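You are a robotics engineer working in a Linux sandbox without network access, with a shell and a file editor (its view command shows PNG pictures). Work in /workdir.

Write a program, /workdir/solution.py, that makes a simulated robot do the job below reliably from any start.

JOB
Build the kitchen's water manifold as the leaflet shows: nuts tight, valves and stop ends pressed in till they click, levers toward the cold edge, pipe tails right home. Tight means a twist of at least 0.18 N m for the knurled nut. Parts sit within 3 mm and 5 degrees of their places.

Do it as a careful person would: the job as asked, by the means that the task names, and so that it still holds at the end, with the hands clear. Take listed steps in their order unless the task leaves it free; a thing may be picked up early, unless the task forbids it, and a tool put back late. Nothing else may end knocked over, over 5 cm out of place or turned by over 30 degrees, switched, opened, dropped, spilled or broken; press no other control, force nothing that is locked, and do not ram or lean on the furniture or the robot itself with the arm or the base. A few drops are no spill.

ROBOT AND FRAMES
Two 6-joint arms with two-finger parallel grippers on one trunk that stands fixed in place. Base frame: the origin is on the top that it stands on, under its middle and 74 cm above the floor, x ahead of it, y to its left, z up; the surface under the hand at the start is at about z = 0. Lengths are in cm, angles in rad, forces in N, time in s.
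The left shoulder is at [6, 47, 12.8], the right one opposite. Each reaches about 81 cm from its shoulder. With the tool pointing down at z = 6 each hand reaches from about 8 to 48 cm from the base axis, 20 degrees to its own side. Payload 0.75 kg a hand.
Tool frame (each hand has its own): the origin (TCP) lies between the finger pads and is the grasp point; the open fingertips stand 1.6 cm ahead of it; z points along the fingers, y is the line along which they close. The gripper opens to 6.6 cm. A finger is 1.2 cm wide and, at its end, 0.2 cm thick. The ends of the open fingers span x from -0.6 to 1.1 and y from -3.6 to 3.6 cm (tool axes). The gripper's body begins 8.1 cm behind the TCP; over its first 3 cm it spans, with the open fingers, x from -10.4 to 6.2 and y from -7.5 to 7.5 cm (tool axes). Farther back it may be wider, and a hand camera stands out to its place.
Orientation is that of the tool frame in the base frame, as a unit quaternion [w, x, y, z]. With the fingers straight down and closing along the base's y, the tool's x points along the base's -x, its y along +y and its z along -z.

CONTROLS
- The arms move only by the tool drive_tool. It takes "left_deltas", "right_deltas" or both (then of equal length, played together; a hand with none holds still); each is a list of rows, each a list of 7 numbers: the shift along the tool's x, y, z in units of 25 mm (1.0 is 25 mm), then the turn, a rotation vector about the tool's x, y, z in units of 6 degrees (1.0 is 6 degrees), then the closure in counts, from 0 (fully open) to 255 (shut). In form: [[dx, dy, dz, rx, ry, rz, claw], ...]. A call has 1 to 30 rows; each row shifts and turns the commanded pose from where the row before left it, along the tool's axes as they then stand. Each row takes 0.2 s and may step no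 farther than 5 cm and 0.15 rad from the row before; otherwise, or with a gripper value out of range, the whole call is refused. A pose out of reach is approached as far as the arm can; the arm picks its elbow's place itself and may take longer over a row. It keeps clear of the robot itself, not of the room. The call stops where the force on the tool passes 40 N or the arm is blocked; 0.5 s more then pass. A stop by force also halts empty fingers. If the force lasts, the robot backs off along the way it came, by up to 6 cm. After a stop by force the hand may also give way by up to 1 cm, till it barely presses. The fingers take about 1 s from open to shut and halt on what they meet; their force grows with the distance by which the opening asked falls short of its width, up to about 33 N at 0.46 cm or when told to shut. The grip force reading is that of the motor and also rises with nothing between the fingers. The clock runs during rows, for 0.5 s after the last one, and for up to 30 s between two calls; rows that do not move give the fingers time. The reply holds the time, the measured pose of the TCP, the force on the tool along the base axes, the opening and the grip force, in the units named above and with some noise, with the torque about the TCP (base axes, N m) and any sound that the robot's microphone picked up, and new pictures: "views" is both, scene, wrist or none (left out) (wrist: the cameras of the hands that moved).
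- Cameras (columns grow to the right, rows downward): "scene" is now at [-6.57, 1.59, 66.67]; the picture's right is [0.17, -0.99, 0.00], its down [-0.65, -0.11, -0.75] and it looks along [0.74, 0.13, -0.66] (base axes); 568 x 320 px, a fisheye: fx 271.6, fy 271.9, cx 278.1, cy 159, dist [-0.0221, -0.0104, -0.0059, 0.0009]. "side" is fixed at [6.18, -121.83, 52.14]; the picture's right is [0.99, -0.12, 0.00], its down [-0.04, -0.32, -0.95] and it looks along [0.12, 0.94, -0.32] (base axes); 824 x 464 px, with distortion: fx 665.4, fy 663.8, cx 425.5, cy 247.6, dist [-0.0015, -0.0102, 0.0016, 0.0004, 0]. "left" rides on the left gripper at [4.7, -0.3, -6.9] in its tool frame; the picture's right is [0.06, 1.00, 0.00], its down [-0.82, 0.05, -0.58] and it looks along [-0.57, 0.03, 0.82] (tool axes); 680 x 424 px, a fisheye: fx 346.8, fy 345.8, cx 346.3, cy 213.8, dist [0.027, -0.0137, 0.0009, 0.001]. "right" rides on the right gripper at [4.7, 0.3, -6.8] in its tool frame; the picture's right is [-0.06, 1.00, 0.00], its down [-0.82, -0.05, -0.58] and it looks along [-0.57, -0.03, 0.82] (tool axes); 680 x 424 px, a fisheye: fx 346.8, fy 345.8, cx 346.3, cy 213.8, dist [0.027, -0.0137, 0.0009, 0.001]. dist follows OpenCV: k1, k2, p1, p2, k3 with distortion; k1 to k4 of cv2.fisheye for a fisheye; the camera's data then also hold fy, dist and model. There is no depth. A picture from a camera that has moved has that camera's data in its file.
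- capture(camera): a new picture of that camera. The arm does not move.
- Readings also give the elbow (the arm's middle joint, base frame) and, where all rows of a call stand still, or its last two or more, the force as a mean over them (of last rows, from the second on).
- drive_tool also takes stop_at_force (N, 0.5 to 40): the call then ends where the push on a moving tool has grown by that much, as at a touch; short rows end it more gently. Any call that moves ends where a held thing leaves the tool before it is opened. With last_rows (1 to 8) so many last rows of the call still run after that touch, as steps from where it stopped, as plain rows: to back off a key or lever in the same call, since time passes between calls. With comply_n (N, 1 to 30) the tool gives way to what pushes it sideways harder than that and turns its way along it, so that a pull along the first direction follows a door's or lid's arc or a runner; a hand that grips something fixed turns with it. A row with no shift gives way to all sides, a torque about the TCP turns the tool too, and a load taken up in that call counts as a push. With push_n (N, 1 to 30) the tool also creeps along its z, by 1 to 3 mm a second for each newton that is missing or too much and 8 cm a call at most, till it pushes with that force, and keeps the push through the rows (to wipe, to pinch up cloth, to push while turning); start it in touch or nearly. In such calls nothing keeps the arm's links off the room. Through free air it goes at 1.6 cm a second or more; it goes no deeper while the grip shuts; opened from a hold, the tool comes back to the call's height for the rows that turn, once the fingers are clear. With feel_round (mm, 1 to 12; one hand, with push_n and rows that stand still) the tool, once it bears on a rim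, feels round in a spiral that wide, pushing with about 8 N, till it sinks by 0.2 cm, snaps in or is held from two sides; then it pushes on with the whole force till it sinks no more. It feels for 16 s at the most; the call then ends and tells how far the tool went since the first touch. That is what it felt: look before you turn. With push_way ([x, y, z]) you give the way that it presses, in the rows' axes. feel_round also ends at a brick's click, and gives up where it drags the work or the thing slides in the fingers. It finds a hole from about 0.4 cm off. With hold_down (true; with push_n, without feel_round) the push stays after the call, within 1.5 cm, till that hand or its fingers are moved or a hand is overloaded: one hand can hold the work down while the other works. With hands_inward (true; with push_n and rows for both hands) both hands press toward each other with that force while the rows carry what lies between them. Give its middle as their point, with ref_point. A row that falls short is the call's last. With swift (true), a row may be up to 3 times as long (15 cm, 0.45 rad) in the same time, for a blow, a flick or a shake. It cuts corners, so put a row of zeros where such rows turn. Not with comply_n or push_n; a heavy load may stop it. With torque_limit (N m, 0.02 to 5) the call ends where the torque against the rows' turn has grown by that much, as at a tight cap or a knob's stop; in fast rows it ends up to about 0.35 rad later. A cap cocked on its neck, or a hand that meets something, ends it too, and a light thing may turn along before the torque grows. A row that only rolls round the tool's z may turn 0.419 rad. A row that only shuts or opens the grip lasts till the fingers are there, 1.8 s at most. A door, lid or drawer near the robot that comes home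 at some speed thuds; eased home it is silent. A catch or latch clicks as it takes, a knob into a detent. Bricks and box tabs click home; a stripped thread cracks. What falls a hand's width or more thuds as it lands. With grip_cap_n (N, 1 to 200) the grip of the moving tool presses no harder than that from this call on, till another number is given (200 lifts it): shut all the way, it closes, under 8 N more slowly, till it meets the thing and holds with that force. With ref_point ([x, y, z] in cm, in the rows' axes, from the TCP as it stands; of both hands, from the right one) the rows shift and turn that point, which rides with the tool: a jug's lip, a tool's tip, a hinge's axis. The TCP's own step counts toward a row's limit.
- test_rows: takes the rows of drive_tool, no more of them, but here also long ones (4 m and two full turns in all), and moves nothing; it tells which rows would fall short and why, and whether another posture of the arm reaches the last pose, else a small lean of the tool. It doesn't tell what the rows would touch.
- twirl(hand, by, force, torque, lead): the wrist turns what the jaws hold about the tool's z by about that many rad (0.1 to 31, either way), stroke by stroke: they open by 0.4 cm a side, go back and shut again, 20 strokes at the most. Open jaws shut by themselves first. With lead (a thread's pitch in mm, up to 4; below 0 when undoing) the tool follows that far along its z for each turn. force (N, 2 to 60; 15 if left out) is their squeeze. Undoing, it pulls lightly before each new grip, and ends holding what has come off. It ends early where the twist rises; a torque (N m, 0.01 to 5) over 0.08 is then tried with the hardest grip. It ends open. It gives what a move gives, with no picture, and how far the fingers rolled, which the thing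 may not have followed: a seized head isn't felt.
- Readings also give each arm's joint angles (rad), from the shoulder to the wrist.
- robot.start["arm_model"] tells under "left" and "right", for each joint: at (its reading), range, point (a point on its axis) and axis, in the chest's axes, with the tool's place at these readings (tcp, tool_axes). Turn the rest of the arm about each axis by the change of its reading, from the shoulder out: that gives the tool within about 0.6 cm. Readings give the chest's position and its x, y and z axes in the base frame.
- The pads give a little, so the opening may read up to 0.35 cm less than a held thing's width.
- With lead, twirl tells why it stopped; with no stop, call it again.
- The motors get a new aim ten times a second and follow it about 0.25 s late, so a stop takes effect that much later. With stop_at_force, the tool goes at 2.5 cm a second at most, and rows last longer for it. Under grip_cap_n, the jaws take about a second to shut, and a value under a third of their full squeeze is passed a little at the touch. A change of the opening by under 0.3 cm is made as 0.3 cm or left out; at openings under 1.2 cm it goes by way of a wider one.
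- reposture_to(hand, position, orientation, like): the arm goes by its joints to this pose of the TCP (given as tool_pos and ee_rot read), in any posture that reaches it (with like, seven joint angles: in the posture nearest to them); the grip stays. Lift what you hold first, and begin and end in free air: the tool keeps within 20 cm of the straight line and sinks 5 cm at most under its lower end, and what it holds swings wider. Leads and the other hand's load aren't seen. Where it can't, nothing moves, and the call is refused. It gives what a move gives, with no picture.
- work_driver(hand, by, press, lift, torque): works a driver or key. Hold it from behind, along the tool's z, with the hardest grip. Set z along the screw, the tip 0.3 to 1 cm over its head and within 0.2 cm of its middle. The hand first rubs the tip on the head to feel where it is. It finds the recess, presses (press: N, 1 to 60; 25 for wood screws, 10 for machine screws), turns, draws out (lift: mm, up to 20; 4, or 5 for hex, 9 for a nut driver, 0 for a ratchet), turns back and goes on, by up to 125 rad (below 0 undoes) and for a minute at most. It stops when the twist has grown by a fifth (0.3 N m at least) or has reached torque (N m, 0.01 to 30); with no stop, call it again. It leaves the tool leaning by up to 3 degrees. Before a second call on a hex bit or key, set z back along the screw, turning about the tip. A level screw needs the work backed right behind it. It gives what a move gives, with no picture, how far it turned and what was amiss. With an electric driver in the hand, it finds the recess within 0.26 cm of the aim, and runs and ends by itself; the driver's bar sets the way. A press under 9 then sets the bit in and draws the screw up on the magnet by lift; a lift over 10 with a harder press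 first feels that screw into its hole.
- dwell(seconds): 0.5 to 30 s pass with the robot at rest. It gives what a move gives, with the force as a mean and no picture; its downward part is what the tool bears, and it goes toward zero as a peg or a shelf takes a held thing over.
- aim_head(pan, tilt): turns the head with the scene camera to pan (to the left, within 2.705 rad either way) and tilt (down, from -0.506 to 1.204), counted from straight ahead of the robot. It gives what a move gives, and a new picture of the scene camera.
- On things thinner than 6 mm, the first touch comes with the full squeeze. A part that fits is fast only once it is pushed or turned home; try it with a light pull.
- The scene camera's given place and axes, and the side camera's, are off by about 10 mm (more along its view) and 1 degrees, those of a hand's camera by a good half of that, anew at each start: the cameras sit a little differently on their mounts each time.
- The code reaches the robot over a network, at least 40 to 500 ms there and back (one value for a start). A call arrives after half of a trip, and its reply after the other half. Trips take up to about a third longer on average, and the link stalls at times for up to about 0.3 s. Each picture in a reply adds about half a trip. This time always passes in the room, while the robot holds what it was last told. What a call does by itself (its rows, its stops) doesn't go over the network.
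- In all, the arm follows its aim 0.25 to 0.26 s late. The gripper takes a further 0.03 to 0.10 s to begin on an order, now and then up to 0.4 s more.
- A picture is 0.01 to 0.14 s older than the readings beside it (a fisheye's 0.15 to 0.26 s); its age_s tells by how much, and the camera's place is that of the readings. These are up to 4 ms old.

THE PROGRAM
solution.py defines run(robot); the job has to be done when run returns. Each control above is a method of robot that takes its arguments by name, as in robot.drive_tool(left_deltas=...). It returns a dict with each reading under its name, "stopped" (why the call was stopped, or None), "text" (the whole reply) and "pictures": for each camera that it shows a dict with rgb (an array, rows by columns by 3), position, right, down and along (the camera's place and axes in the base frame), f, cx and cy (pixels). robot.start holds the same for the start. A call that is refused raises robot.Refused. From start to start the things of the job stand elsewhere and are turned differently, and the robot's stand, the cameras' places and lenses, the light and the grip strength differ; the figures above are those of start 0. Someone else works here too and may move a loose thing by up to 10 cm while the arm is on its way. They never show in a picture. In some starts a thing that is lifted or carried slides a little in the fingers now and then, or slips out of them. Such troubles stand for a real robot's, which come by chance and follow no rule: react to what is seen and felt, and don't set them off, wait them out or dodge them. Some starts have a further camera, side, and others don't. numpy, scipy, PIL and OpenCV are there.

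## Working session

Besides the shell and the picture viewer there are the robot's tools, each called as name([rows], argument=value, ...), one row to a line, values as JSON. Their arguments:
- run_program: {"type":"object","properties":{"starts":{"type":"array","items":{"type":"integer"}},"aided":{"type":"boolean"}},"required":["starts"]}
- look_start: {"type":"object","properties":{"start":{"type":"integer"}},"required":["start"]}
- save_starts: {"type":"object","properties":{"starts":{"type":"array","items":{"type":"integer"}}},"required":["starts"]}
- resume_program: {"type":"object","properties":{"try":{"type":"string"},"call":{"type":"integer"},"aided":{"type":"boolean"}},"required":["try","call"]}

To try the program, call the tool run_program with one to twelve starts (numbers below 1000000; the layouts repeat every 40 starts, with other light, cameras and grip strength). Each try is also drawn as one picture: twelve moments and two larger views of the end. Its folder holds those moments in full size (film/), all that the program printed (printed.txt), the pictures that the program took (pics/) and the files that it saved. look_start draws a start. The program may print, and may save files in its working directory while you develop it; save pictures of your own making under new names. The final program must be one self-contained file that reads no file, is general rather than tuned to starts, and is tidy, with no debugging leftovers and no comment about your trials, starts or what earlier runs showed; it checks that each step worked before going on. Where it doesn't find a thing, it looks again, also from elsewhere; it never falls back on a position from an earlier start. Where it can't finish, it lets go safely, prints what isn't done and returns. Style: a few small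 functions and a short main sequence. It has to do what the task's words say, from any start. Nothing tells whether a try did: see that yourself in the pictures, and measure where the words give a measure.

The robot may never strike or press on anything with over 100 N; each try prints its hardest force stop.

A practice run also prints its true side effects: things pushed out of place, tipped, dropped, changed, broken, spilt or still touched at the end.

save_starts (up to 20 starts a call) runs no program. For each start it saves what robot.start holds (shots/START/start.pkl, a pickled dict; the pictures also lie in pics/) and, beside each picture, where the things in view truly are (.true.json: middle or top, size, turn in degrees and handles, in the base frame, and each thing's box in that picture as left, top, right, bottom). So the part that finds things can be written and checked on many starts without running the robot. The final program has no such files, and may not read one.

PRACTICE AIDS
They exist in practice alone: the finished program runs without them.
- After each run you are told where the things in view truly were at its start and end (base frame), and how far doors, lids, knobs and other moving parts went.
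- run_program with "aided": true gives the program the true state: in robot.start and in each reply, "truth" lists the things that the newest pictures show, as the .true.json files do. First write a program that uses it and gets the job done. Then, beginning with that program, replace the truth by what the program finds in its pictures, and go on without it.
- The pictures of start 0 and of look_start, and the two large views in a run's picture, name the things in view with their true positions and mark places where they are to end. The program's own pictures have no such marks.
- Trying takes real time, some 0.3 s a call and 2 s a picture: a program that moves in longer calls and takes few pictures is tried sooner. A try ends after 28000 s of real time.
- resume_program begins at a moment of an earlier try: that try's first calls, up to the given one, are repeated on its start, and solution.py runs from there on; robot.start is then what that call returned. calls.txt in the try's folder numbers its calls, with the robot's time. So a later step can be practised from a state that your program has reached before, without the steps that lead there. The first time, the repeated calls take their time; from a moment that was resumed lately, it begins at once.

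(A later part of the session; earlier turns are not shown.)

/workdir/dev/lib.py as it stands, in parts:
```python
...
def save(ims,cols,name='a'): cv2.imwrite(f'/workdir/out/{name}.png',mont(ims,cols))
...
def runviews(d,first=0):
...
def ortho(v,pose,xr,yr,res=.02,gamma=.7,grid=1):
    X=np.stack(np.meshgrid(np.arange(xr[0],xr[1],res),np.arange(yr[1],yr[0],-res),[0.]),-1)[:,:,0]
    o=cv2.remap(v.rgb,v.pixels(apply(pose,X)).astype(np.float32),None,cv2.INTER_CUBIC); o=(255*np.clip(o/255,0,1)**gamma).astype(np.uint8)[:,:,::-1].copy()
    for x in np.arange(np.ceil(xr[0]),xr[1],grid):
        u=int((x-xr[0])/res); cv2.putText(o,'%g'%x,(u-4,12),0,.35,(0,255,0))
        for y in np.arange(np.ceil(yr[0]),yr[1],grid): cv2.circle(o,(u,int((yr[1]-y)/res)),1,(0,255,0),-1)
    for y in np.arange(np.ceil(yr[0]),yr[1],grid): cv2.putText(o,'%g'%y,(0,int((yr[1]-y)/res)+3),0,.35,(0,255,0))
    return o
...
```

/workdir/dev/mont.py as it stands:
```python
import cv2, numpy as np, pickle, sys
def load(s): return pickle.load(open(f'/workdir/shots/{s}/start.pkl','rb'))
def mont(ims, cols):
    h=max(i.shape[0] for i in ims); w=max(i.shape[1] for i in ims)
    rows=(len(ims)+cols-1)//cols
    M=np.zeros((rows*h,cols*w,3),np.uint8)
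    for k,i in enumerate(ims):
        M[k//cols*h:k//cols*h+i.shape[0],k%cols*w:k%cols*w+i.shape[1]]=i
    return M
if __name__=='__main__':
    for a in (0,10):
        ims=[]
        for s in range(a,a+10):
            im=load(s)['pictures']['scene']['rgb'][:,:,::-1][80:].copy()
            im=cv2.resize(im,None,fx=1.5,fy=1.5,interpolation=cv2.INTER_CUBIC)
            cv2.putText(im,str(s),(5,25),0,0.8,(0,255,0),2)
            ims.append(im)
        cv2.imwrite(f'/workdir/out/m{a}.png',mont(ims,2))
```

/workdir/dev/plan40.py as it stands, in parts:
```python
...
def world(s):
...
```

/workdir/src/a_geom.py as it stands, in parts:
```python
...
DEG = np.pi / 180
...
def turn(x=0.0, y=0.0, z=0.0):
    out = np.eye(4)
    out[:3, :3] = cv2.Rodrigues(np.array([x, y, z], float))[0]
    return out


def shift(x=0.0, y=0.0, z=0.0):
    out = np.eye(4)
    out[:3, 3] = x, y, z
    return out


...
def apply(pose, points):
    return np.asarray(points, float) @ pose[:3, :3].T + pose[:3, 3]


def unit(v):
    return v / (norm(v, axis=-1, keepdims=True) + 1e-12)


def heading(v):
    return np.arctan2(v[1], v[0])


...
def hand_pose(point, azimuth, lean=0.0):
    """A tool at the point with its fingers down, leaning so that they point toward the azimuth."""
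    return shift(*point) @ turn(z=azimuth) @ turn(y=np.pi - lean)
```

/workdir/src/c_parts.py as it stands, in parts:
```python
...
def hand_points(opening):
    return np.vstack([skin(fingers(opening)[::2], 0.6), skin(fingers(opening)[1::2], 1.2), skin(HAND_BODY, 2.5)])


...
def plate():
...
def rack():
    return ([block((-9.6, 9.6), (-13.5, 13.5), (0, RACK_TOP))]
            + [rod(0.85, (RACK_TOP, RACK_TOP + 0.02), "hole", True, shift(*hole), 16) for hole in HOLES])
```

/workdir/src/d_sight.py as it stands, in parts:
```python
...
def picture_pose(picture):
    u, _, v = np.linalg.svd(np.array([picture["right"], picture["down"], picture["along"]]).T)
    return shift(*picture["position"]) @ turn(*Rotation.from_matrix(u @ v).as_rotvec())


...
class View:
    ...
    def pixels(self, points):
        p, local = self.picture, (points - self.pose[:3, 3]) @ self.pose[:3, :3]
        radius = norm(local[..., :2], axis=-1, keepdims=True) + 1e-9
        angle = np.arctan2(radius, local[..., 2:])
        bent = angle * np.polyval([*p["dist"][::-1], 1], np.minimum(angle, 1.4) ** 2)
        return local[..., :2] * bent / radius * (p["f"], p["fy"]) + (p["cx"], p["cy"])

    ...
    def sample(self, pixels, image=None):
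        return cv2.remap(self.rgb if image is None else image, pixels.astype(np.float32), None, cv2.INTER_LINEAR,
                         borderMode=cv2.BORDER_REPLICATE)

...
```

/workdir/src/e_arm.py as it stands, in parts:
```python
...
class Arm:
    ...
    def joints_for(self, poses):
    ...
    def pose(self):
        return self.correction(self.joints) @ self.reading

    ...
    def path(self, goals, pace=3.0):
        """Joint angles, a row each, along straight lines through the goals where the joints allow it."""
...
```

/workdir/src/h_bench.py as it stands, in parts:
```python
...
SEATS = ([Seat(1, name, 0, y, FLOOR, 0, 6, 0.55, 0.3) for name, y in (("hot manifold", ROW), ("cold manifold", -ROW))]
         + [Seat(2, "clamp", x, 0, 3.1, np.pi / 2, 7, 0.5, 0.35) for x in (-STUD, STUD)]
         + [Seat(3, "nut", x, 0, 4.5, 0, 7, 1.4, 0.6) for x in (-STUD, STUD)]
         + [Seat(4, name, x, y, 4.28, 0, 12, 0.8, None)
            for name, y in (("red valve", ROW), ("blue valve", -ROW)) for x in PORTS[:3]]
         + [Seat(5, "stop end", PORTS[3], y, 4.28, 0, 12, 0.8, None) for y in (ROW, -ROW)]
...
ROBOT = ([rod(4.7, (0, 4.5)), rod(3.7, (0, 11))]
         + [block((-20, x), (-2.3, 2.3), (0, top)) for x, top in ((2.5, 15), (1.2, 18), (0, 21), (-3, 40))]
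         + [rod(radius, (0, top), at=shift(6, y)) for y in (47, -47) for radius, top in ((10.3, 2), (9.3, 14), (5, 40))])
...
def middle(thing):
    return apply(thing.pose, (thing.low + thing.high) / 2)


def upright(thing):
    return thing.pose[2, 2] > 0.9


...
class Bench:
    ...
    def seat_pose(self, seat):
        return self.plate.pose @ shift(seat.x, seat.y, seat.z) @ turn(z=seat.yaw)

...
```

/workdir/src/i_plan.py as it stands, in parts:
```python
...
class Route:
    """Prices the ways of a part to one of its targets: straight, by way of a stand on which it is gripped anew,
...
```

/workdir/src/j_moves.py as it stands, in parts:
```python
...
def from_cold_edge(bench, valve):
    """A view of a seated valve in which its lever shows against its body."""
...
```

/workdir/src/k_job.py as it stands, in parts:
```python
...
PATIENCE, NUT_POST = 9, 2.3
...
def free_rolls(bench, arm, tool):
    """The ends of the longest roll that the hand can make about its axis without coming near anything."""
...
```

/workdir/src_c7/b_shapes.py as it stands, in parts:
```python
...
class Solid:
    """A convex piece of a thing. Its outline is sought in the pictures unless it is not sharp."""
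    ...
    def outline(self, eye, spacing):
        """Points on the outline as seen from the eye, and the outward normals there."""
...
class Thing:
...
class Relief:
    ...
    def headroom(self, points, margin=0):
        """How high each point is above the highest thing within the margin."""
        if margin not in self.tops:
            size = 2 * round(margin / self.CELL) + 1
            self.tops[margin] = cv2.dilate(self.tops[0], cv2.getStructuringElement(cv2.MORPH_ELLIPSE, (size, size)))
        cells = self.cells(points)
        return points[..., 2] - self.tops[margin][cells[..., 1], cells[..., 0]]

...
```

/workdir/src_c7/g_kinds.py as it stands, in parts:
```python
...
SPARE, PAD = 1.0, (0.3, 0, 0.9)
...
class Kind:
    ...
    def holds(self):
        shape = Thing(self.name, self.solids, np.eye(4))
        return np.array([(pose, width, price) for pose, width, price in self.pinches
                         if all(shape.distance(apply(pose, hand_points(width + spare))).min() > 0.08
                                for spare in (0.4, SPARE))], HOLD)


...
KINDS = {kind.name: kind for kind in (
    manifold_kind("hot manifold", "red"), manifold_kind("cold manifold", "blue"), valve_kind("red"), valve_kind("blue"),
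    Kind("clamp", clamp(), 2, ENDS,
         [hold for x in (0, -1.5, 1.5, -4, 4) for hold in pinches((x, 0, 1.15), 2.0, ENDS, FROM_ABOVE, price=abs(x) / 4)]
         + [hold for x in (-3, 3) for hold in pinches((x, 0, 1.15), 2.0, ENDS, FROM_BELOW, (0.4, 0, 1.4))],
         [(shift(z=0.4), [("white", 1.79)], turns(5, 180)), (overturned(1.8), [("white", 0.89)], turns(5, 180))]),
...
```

```bash
cd /workdir/dev; nproc; cat > t28.py <<'E'
from plan40 import *
import plan40
class Stop(Exception): pass
R=[]
def nt(*a):
    if a[0]=='  cold edge': R.append(a[3]); raise Stop
lib.note=nt
for s in range(40):
    B=world(s); B.loose=[]; R.clear()
    for seat in SEATS:
        if seat.step<5: B.fitted[seat]=Thing(seat.name,KINDS[seat.name].solids,B.seat_pose(seat))
    for a in B.arms: a.joints=a.joints_for(a.home); a.reading=a.home
    for seat,t in B.fitted.items():
        if seat.step==4:
            try: from_cold_edge(B,t)
            except Stop: pass
    print(s,int(heading(B.plate.pose[:,0])/DEG),np.round(np.array(R)-.3,2),end=' | ')
E
python t28.py; echo; time (seq 0 39 | OMP_NUM_THREADS=1 xargs -P 4 -n 5 python plan40.py | sort -n > ../out/plan40.txt); cut -c1-230 ../out/plan40.txt
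```

```text
2
0 -86 [0. 0. 0. 0. 0. 0.] | 1 -171 [0. 0. 0. 0. 0. 0.] | 2 175 [0. 0. 0. 0. 0. 0.] | 3 -86 [0. 0. 0. 0. 0. 0.] | 4 -1 [0. 0. 0. 0. 0. 0.] | 5 -19 [0. 0. 0. 0. 0. 0.] | 6 7 [0. 0. 0. 0. 0. 0.] | 7 -6 [0. 0. 0. 0. 0. 0.] | 8 -90 [0. 0. 0. 0. 0. 0.] | 9 73 [0. 0. 0. 0. 0. 0.] | 10 -96 [0. 0. 0. 0. 0. 0.] | 11 -77 [0. 0. 0. 0. 0. 0.] | 12 12 [0.   0.25 0.12 0.   0.   0.  ] | 13 -101 [0. 0. 0. 0. 0. 0.] | 14 14 [0.   0.25 0.25 0.   0.   0.  ] | 15 -94 [0. 0. 0. 0. 0. 0.] | 16 164 [0.25 0.   0.   0.   0.   0.  ] | 17 -84 [0. 0. 0. 0. 0. 0.] | 18 -83 [0. 0. 0. 0. 0. 0.] | 19 -18 [0. 0. 0. 0. 0. 0.] | 20 -11 [0. 0. 0. 0. 0. 0.] | 21 171 [0. 0. 0. 0. 0. 0.] | 22 154 [0. 0. 0. 0. 0. 0.] | 23 -92 [0. 0. 0. 0. 0. 0.] | 24 -167 [0. 0. 0. 0. 0. 0.] | 25 -5 [0. 0. 0. 0. 0. 0.] | 26 -83 [0. 0. 0. 0. 0. 0.] | 27 -103 [0. 0. 0. 0. 0. 0.] | 28 -98 [0. 0. 0. 0. 0. 0.] | 29 -80 [0. 0. 0. 0. 0. 0.] | 30 1 [0. 0. 0. 0. 0. 0.] | 31 93 [0.   0.   0.   0.   0.25 0.25] | 32 -99 [0. 0. 0. 0. 0. 0.] | 33 -10 [0. 0. 0. 0. 0. 0.] | 34 -9 [0. 0. 0. 0. 0. 0.] | 35 12 [0.32 0.25 0.16 0.   0.   0.25] | 36 24 [0.   0.   0.25 0.   0.   0.  ] | 37 -83 [0. 0. 0. 0. 0. 0.] | 38 -7 [0. 0. 0. 0. 0. 0.] | 39 11 [0. 0. 0. 0. 0. 0.] | 
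0 39s col:3.8l16 nut:0.1l4 red:1.1l16 blu:1.4l16 red:3.0r24 blu:1.2r16 red:1.0r16 blu:3.1rHl0 pip:2.0l24 pip:3.1rSl8 pip:3.1rSl8 pip:1.5r16 pip:1.4r16
1 37s col:2.2l8 blu:1.3l16 blu:3.1rSl16 blu:3.4rHl0 red:0.8l8 red:0.9r8 sto:1.5r16 pip:2.0l24 pip:2.9rSl8 pip:2.7r24 pip:2.0r24 pip:1.1r16
2 42s col:1.2l8 blu:1.5l16 blu:2.0r24 red:2.9lHr0 blu:4.5rHl0 sto:1.6r16 pip:2.0l24 pip:2.3r24 pip:2.1r24 pip:0.7r8
3 20s cla:2.1lSr0 nut:2.0lSr0 red:3.9r32 blu:2.2r24 red:1.7r16 blu:3.9rHl8 pip:3.3r32 pip:2.0r24 pip:2.0r24 pip:1.1r16 pip:0.9r8
4 12s col:0.7l0 cla:FAIL nut:0.2l6 blu:3.3rHl0
5 11s red:0.8r8 red:0.8r8 red:0.8r8 blu:2.6rHl0 sto:0.8r8 pip:1.1r16 pip:1.1r16 pip:1.1r16
6 32s red:1.9r24 red:1.3r16 red:0.8r8 blu:4.0rHl8 sto:0.8r8 sto:4.7rSl24 pip:2.3r24 pip:2.0r24 pip:1.2r16
7 44s red:1.4l16 red:3.2rSl16 red:3.2rSl16 blu:1.4r16 blu:1.1r16 blu:2.9rHl0 sto:3.1rSl16 sto:3.1rSl16 pip:3.1l32 pip:3.3rSl16 pip:3.3rSl16 pip:2.0r24 pip:1.5r16 pip:1.2r16
8 39s col:1.2l8 red:1.1l16 blu:1.4l16 red:2.2r24 blu:1.1r16 red:3.0lHr8 blu:3.5rHl0 pip:2.0l24 pip:3.1rSl8 pip:2.1r24 pip:1.3r16 pip:1.1r16
9 15s col:1.2l8 red:1.4r16 blu:1.6r16 blu:4.0rHl8 sto:2.8rSl8 sto:2.8rSl8 pip:1.5r16 pip:1.4r16
10 11s hot:0.7l8 cla:2.0lSr0 nut:2.0lSr0 red:0.9r8 blu:FAIL pip:1.1r16
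11 35s cla:2.0lSr0 nut:2.0lSr0 red:3.9r32 red:2.1r24 blu:1.3r16 red:1.0r16 blu:2.9rHl0 pip:3.5r32 pip:2.2r24 pip:2.0r24 pip:1.3r16 pip:0.9r8
12 23s col:1.2l8 red:1.1l16 red:1.1r16 red:0.7r8 blu:2.8rHl0 sto:2.8rSl8 sto:0.8r8 pip:2.0l24 pip:1.4r16 pip:1.1r16
13 43s col:2.7l24 red:1.1l16 blu:1.4l16 red:3.1rSl16 blu:2.8rHl0 red:1.0r16 pip:2.0l24 pip:3.1rSl8 pip:3.1rSl8 pip:2.1r24 pip:1.3r16 pip:0.9r8
14 20s col:1.2l8 red:1.1l16 red:1.2r16 red:0.8r8 blu:2.8rHl0 sto:2.8rSl8 sto:1.1r16 pip:2.0l24 pip:2.0r24 pip:1.1r16 pip:0.7r8
15 31s col:1.2l8 red:1.1l16 blu:1.4l16 red:2.1r16 blu:1.1r16 blu:2.9rHl0 pip:2.0l24 pip:3.1rSl8 pip:2.0r24 pip:1.3r16 pip:0.8r8
16 12s hot:0.7l8 cla:1.2l16 nut:1.1l6 blu:4.0rHl0 pip:1.1r16 pip:0.7r8
17 12s hot:1.6l16 col:0.9l8 cla:2.0lSr0 nut:2.0lSr0 blu:4.3rHl16 pip:0.7r8
18 31s cla:2.1lSr0 nut:2.0lSr0 red:1.2r16 blu:1.2r16 blu:3.2rHl0 red:4.2rSl24 pip:3.1r32 pip:2.0r24 pip:2.0r24 pip:0.8r8 pip:0.7r8
19 9s nut:0.2l6 red:1.1r16 red:1.0r8 red:0.9r8 blu:3.3rHl0 sto:1.7r16 pip:1.2r16 pip:1.1r16 pip:1.1r16
20 11s col:0.8l0 nut:0.2l6 red:1.0r8 blu:2.8rHl0 sto:1.7r16 pip:1.2r16 pip:1.1r16 pip:0.8r8
21 8s nut:0.3l6 blu:1.2r16 blu:1.0r8 blu:2.9rHl0 pip:2.0r24 pip:1.2r16 pip:1.1r8
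22 8s nut:0.2l6 blu:1.1r16 blu:1.1r16 blu:3.0rHl0 sto:1.4r16 pip:1.3r16 pip:1.2r16 pip:1.2r16
23 27s col:1.2l8 red:1.1l16 blu:1.4l16 red:1.4r16 blu:1.0r16 blu:2.7rHl0 pip:2.0l24 pip:2.3r24 pip:2.0r24 pip:1.1r16 pip:0.7r8
24 19s blu:1.9r24 blu:1.1r16 blu:3.7rHl0 pip:2.1r24 pip:1.3r16 pip:0.9r8
25 15s red:1.1r16 red:0.8r8 blu:4.2rHl8 sto:2.3r24 pip:1.4r16 pip:1.1r16 pip:0.9r8
26 22s cla:2.1lSr0 nut:2.0lSr0 red:3.7r32 red:1.3r16 blu:1.3r16 blu:3.0rHl0 pip:3.2r32 pip:2.0r24 pip:2.0r24 pip:0.9r8 pip:0.7r8
27 8s nut:0.1l4 red:2.5r24 blu:1.8r16 blu:3.7rHl0 pip:2.0r24 pip:1.7r16 pip:0.7r8
28 16s cla:1.3l16 nut:0.7l6 red:3.9r32 blu:2.5r24 red:1.0r16 blu:4.0rHl0 pip:3.1r32 pip:2.0r24 pip:1.3r16 pip:0.8r8
29 10s hot:1.3l8 col:1.2l0 cla:2.8lHr0 nut:2.0lSr0 red:1.1r16 blu:3.1rHl8 pip:2.0r16 pip:0.8r8
30 11s col:1.5l8 nut:0.2l6 blu:2.8rHl0 sto:1.2r16 pip:0.9r8
31 12s col:0.8l8 cla:2.1lSr0 nut:2.0lSr0 blu:5.8rHl32 sto:1.3r16 pip:0.9r8
32 15s cla:0.8l8 nut:0.4l6 red:2.7r24 blu:1.4r16 red:0.7r8 pip:2.1r24 pip:1.8r16 pip:1.1r16
33 30s red:1.4l16 red:2.4r24 red:2.3r24 blu:3.1rHl0 sto:3.1rSl16 sto:0.9r8 pip:3.1l32 pip:3.1r32 pip:3.1r32 pip:0.9r8 pip:0.7r8
34 5s hot:10.1lSl0 col:0.8l8 cla:1.1l16 nut:1.0l6 red:0.8r8 blu:3.1rHl8 sto:1.7r16 pip:1.1r16 pip:0.9r8
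35 38s col:1.2l8 red:1.1l16 red:2.2r24 red:1.9r24 blu:1.1r16 blu:3.2rHl0 sto:2.8rSl8 sto:2.8rSl8 pip:2.0l24 pip:3.1rSl8 pip:2.2r24 pip:1.3r16 pip:0.9r8
36 11s red:0.9r8 blu:2.8rHl0 sto:2.5r16 pip:1.2r16
37 19s col:1.2l8 red:1.1l16 blu:1.4l16 red:3.1rSl16 blu:1.4r16 red:1.3r16 blu:5.8rHl0 pip:2.0l24 pip:3.1rSl8 pip:3.1rSl8 pip:2.0r24 pip:2.0r24 pip:0.8r8
38 7s hot:0.8l8 red:1.4r16 red:1.2r16 red:1.2r16 blu:3.2rHl8 sto:3.2r32 pip:2.0r24 pip:1.7r16 pip:1.3r16
39 7s red:1.1r16 blu:3.9rHl8 sto:3.7r32 pip:1.5r16 pip:1.1r16
real	3m53.723s
user	7m9.499s
sys	0m15.762s
```

```bash
cd /workdir/dev; cat > t29.py <<'E'
from plan40 import *
def why(B,part,pose,holds,arm):
    r=Route(B,part,pose[None]); tools=pose@holds['pose']; q=arm.joints_for(tools)
    room=np.minimum(arm.room(tools,part),arm.room(shift(z=2.5)@tools,part)); lean=np.arccos(np.clip(-tools[:,2,2],-1,1))
    out=[]
    for k in range(len(holds)):
        if lean[k]>1.0: continue
        P=hand_points(holds['width'][k]+SPARE); pl=apply(tools[k],P); pl[:,2]+=.15+.15*np.minimum(P[:,2],0); h=r.relief.headroom(pl); w=h.argmin()
        out.append((min(room[k],0)*10+min(h.min(),0),'lean %.0f az %.0f at %s room %.2f q %s head %.2f at %s tool %s'%(lean[k]/DEG,heading(tools[k][:3,2])/DEG,apply(holds['pose'][k],PAD),room[k],q[k],h.min(),pl[w],P[w])))
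    for _,s in sorted(out,reverse=True)[:7]: print(arm.side,s)
B=world(4); B.loose=[t for t in B.loose if 'mani' not in t.name]
for seat in SEATS[:2]: B.fitted[seat]=Thing(seat.name,KINDS[seat.name].solids,B.seat_pose(seat))
part=[t for t in B.loose if t.name=='clamp'][0]; print(B.plate.pose[:3,3],B.seat_pose(SEATS[2])[:3,3])
why(B,part,B.seat_pose(SEATS[2]),KINDS['clamp'].holds,B.arms[0])
for s in 10,4:
    B=world(s); part=[t for t in B.loose if 'valve' in t.name and not upright(t)][0]; print(middle(part),part.pose[:3,2],part.pose[:3,1],B.rack.pose[:3,3])
    why(B,part,part.pose,KINDS[part.name].holds,B.arms[1])
E
python t29.py; python - <<'E'
import sys; sys.path.insert(0,'/workdir/dev')
from lib import *
st=load(10); print([j['range'] for j in st['arm_model']['right']['joints']] if 'joints' in st['arm_model']['right'] else st['arm_model']['right'])
ims=[cv2.resize(cv2.imread(f'/workdir/shots/{s}/pics/000_{c}.png'),(680,400)) for s in (4,10) for c in ('scene','side') if glob.glob(f'/workdir/shots/{s}/pics/000_{c}.png')]
save(ims,2)
E
```

```text
[20.1 -1.   0. ] [ 9.3  -0.81  3.1 ]
left lean 24 az 89 at [-1.5   0.    1.15] room 0.11 q [ 1.52  0.98  0.64 -0.03  1.94 -0.08] head -0.26 at [12.07 -4.14  5.44] tool [-0.85  2.83 -0.9 ]
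left lean 8 az 89 at [-4.    0.    1.15] room 0.39 q [ 1.51  0.79  0.94 -0.01  1.55 -0.07] head -0.35 at [10.7  -5.14  3.65] tool [-0.1   1.47  1.6 ]
left lean 16 az 89 at [-4.    0.    1.15] room 0.11 q [ 1.52  0.96  0.65 -0.02  1.82 -0.07] head -0.38 at [10.7  -5.03  3.62] tool [-0.1   1.47  1.6 ]
left lean 24 az -91 at [4.   0.   1.15] room 0.02 q [1.47 0.18 2.03 0.1  0.51 2.95] head -0.40 at [10.84  3.24  3.6 ] tool [-0.1  -1.47  1.6 ]
left lean 32 az -91 at [4.   0.   1.15] room 0.00 q [1.46 0.14 2.15 0.23 0.3  2.82] head -0.41 at [10.84  3.13  3.59] tool [-0.1  -1.47  1.6 ]
left lean 24 az -91 at [4.   0.   1.15] room 0.23 q [ 1.47  0.19  2.01  0.09  0.53 -0.19] head -0.50 at [10.85  3.45  3.5 ] tool [0.93 1.47 1.6 ]
left lean 32 az -91 at [1.5  0.   1.15] room 0.03 q [1.47 0.21 2.05 0.19 0.33 2.86] head -0.52 at [12.19  2.57  5.18] tool [-0.85 -2.83 -0.9 ]
[ 19.19 -45.91   1.08] [ 0.33 -0.95  0.  ] [0.86 0.3  0.42] [ 31.5 -32.1   0. ]
right lean 51 az 126 at [0.  0.  4.4] room 0.39 q [-0.5   0.22  2.41  0.34  1.37 -2.47] head -0.16 at [ 24.66 -54.71  -0.16] tool [ 6.2 -2.  -5.5]
right lean 20 az -161 at [0.  0.  0.3] room 0.21 q [ 0.32 -0.18  2.59 -0.    1.07 -1.58] head -0.38 at [ 21.97 -43.21   2.12] tool [ 1.35 -2.58 -0.9 ]
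right lean 57 az 136 at [0.  0.  4.4] room 0.47 q [-0.42  0.32  2.33  0.29  1.46 -2.23] head -1.08 at [ 30.74 -52.74  -1.08] tool [ 3.5 -7.5 -8.1]
right lean 35 az -161 at [0.  0.  0.3] room 0.35 q [ 0.3   0.05  2.45 -0.02  1.25  1.55] head -1.19 at [ 22.1  -43.26   1.31] tool [-0.85  2.58 -0.9 ]
right lean 35 az -161 at [0.  0.  0.3] room 0.35 q [ 0.32  0.05  2.45 -0.01  1.25 -1.58] head -1.33 at [ 25.08 -38.37   2.87] tool [-2.2  -4.93 -5.24]
right lean 51 az 126 at [0.  0.  4.4] room 0.39 q [-0.52  0.24  2.41  0.33  1.36  0.66] head -1.55 at [ 27.64 -60.85  -1.55] tool [-10.4   3.  -10.3]
right lean 20 az -161 at [0.  0.  2.8] room 0.21 q [ 0.2  -0.17  2.59 -0.05  1.07 -1.67] head -1.56 at [ 21.98 -45.58   0.94] tool [ 1.1  -2.31  0.6 ]
[ 19.6  -43.39   1.08] [-0.87  0.5   0.  ] [-0.45 -0.78  0.42] [ 26.5 -27.5   0. ]
right lean 10 az -120 at [0.  0.  0.3] room 0.15 q [ 0.27 -0.28  2.65 -0.16  0.91  0.89] head 0.55 at [ 22.6  -44.41   0.55] tool [-0.1   1.22  1.6 ]
right lean 15 az 154 at [ 0.26 -0.62  3.08] room 0.15 q [ 0.06 -0.24  2.65  0.16  0.96  0.48] head -2.10 at [ 19.98 -41.01   0.4 ] tool [0.93 2.27 1.6 ]
right lean 5 az 60 at [0.  0.  0.3] room 0.06 q [ 0.01 -0.42  2.74  0.11  0.78  0.46] head -2.52 at [ 15.09 -44.82  11.48] tool [  6.2  -2.  -11. ]
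right lean 10 az -120 at [0.  0.  0.3] room 0.14 q [ 0.29 -0.3   2.66 -0.15  0.91 -2.23] head -2.54 at [ 11.94 -40.67  11.46] tool [-10.4   3.  -10.3]
right lean 20 az -170 at [ 0.28 -0.56  3.08] room 0.22 q [ 0.22 -0.13  2.58  0.02  1.04  0.76] head -2.87 at [ 26.21 -39.14   4.93] tool [-1.6   5.78 -6.2 ]
right lean 25 az -120 at [ 0.3 -0.5  3. ] room 0.21 q [ 0.57 -0.12  2.59 -0.22  1.07 -1.9 ] head -2.92 at [ 14.75 -44.2   11.08] tool [-3.5  7.5 -8.1]
right lean 40 az -96 at [ 0.28 -0.44  2.92] room 0.24 q [ 0.83  0.03  2.56 -0.43  1.17  1.56] head -3.01 at [ 20.64 -33.84   1.19] tool [ 2.5  6.5 -6.2]
{'at': [0.32097, -0.28972, 0.0, 1.63764, -0.0007, 1.79961, 0.31905], 'range': [[-3.05433, 3.05433], [-1.81514, 1.22173], [0.0, 0.0], [0.03491, 3.10669], [-3.05433, 3.05433], [-1.8326, 2.19911], [-3.05433, 3.05433]], 'point': [[6.0, -47.0, -4.8], [6.0, -47.0, 0.0], [6.0, -47.0, 0.0], [3.28, -47.9, 30.45], [21.79, -41.75, 34.88], [31.04, -38.67, 37.09], [30.99, -38.7, 26.61]], 'axis': [[0.0, 0.0, 1.0], [-0.3154, 0.9489, 0.0], [0.0, 0.0, 0.0], [-0.3154, 0.9489, 0.0], [0.9255, 0.3076, 0.2211], [-0.3153, 0.949, -0.0006], [-0.0054, -0.0025, -1.0]], 'slides': [False, False, False, False, False, False, False], 'tcp': [30.94, -38.72, 17.11], 'tool_axes': [[-1.0, -0.001, 0.0046], [-0.001, 1.0, -0.0025], [-0.0046, -0.0025, -1.0]]}
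```

View /workdir/out/a.png

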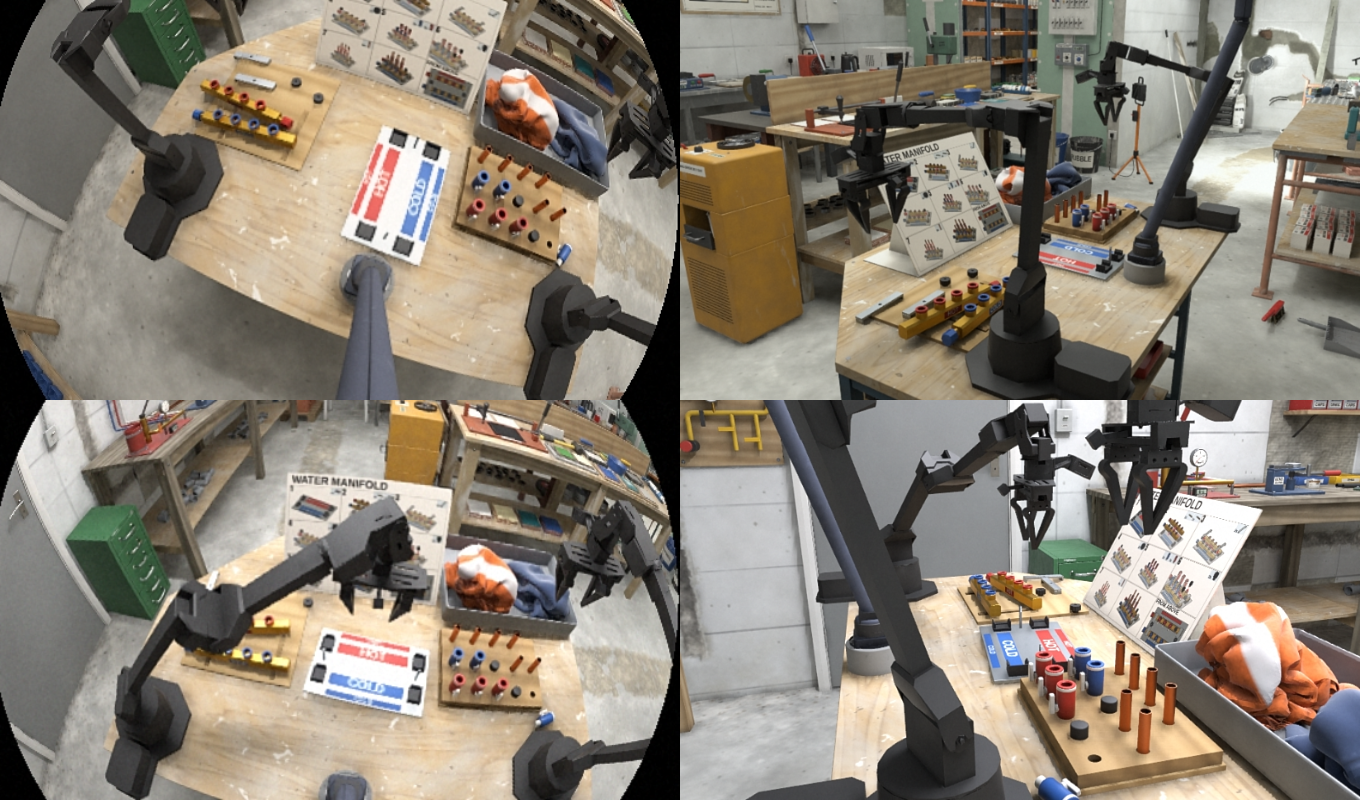

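```bash
cd /workdir/dev; cat > t30.py <<'E'
from plan40 import *
for s in range(40):
    B=world(s); B.loose=[]
    for seat in SEATS[:4]: B.fitted[seat]=Thing(seat.name,KINDS[seat.name].solids,B.seat_pose(seat))
    for seat in SEATS[4:6]:
        P=B.seat_pose(seat)
        if norm(P[:2,3])<16:
            try: r=np.round(free_rolls(B,B.arms[0],P@hand_pose((0,0,NUT_POST),0)),1)
            except Exception as e: r=e
            print(s,P[:2,3],r)
E
python t30.py; cat > t31.py <<'E'
from lib import *
V,cal,log=runviews('027_start44',0); ims=[]
R=Thing('r',[Solid(s.corners,'black') for s in ROBOT[:6]],np.eye(4))
C=[]
for v in V:
    p=np.array([0,0,9.]); px=v.pixels(p[None,None])
    if v.sample(px,v.clear)[0,0]>.9: C.append((abs(unit(p-v.pose[:3,3])[1]),v))
C.sort(key=lambda c:-c[0])
for _,v in C[:4]:
    im=(255*(v.rgb[:,:,::-1]/255)**.6).astype(np.uint8).copy()
    for s in R.solids:
        o=s.outline(v.pose[:3,3],.01)[0]
        for u in v.pixels(o): cv2.circle(im,(int(u[0]),int(u[1])),0,(0,255,0),-1)
    print(v.call,v.pose[:3,3]); ims.append(im)
save(ims,2)
E
python t31.py
```

```text
2 [11.84 10.44] [-2.8  2.8]
4 [ 9.3  -0.81] max() iterable argument is empty
5 [12.69  8.02] [-2.8  2.8]
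24 [13.78  2.57] [-2.8  2.8]
31 [32.29 68.4  30.52]
114 [32.25 68.43 30.61]
357 [ 31.31 -64.43  31.5 ]
459 [38.74 69.81 30.76]
```

View /workdir/out/a.png

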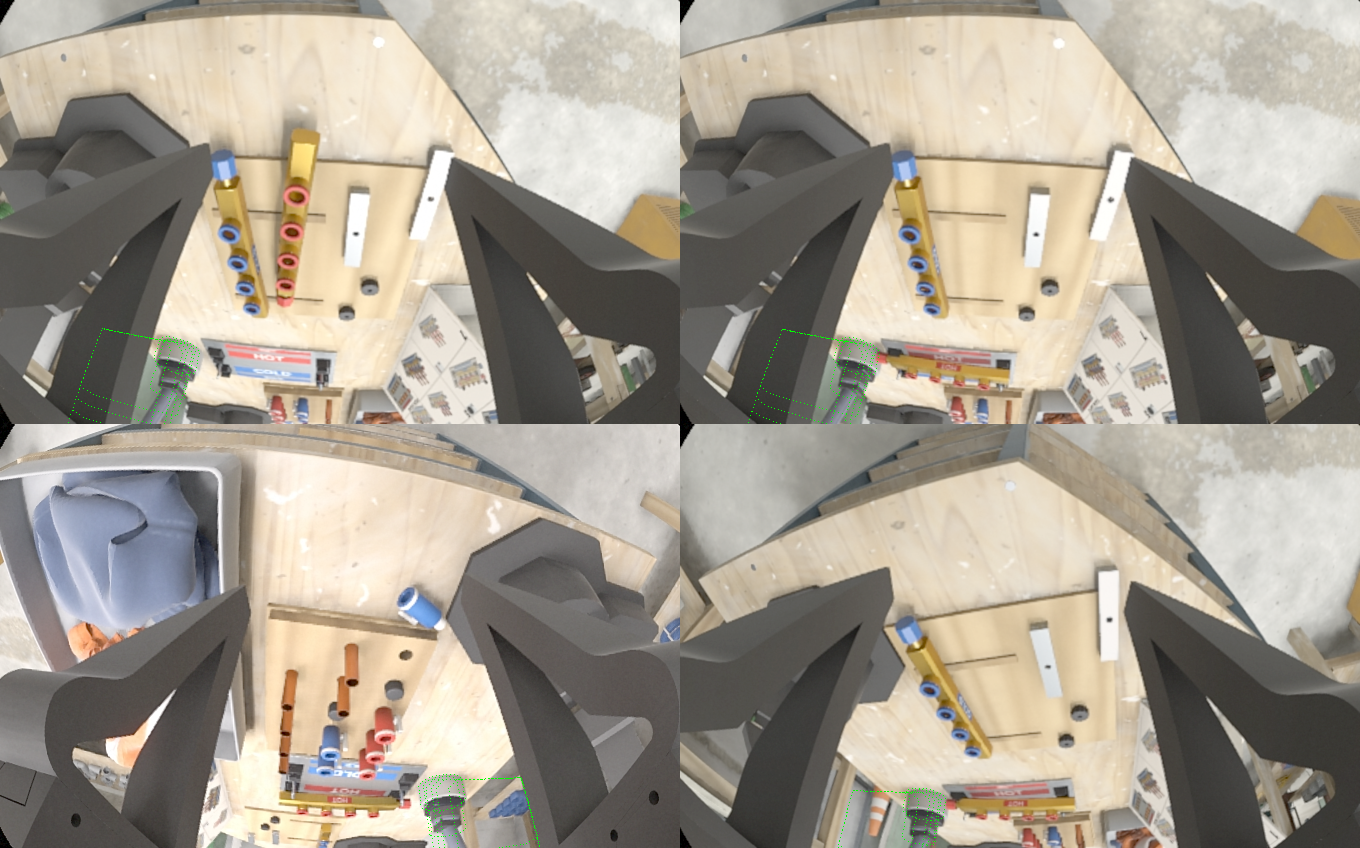

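```bash
cd /workdir/dev; cat > t31.py <<'E'
from lib import *
V,cal,log=runviews('027_start44',0); ims=[]
P=turn(x=np.pi/2)
for v in V:
    if v.call in (31,114,357): ims.append(ortho(v,P,(-9,9),(0,28),.04,.5,2))
for s in (4,10):
    p=load(s)['pictures']['side']; T=picture_pose(p)
    X=np.stack(np.meshgrid(np.arange(-9,9,.04),np.arange(28,0,-.04),[0.]),-1)[:,:,0]; L=apply(inv(T),apply(P,X))
    uv=L[...,:2]/L[...,2:]*(p['f'],p['fy'])+(p['cx'],p['cy'])
    o=cv2.remap(p['rgb'][:,:,::-1].copy(),uv.astype(np.float32),None,cv2.INTER_CUBIC); o=(255*(o/255)**.5).astype(np.uint8)
    for x in range(-9,9,2):
        for z in range(0,28,2): cv2.circle(o,(int((x+9)/.04),int((28-z)/.04)),1,(0,255,0),-1)
    ims.append(o); print(p['position'])
save([cv2.resize(i,(360,560)) for i in ims],5)
E
python t31.py
```

```text
[-37.23 119.61  56.02]
[  1.11 -96.56  38.83]
```

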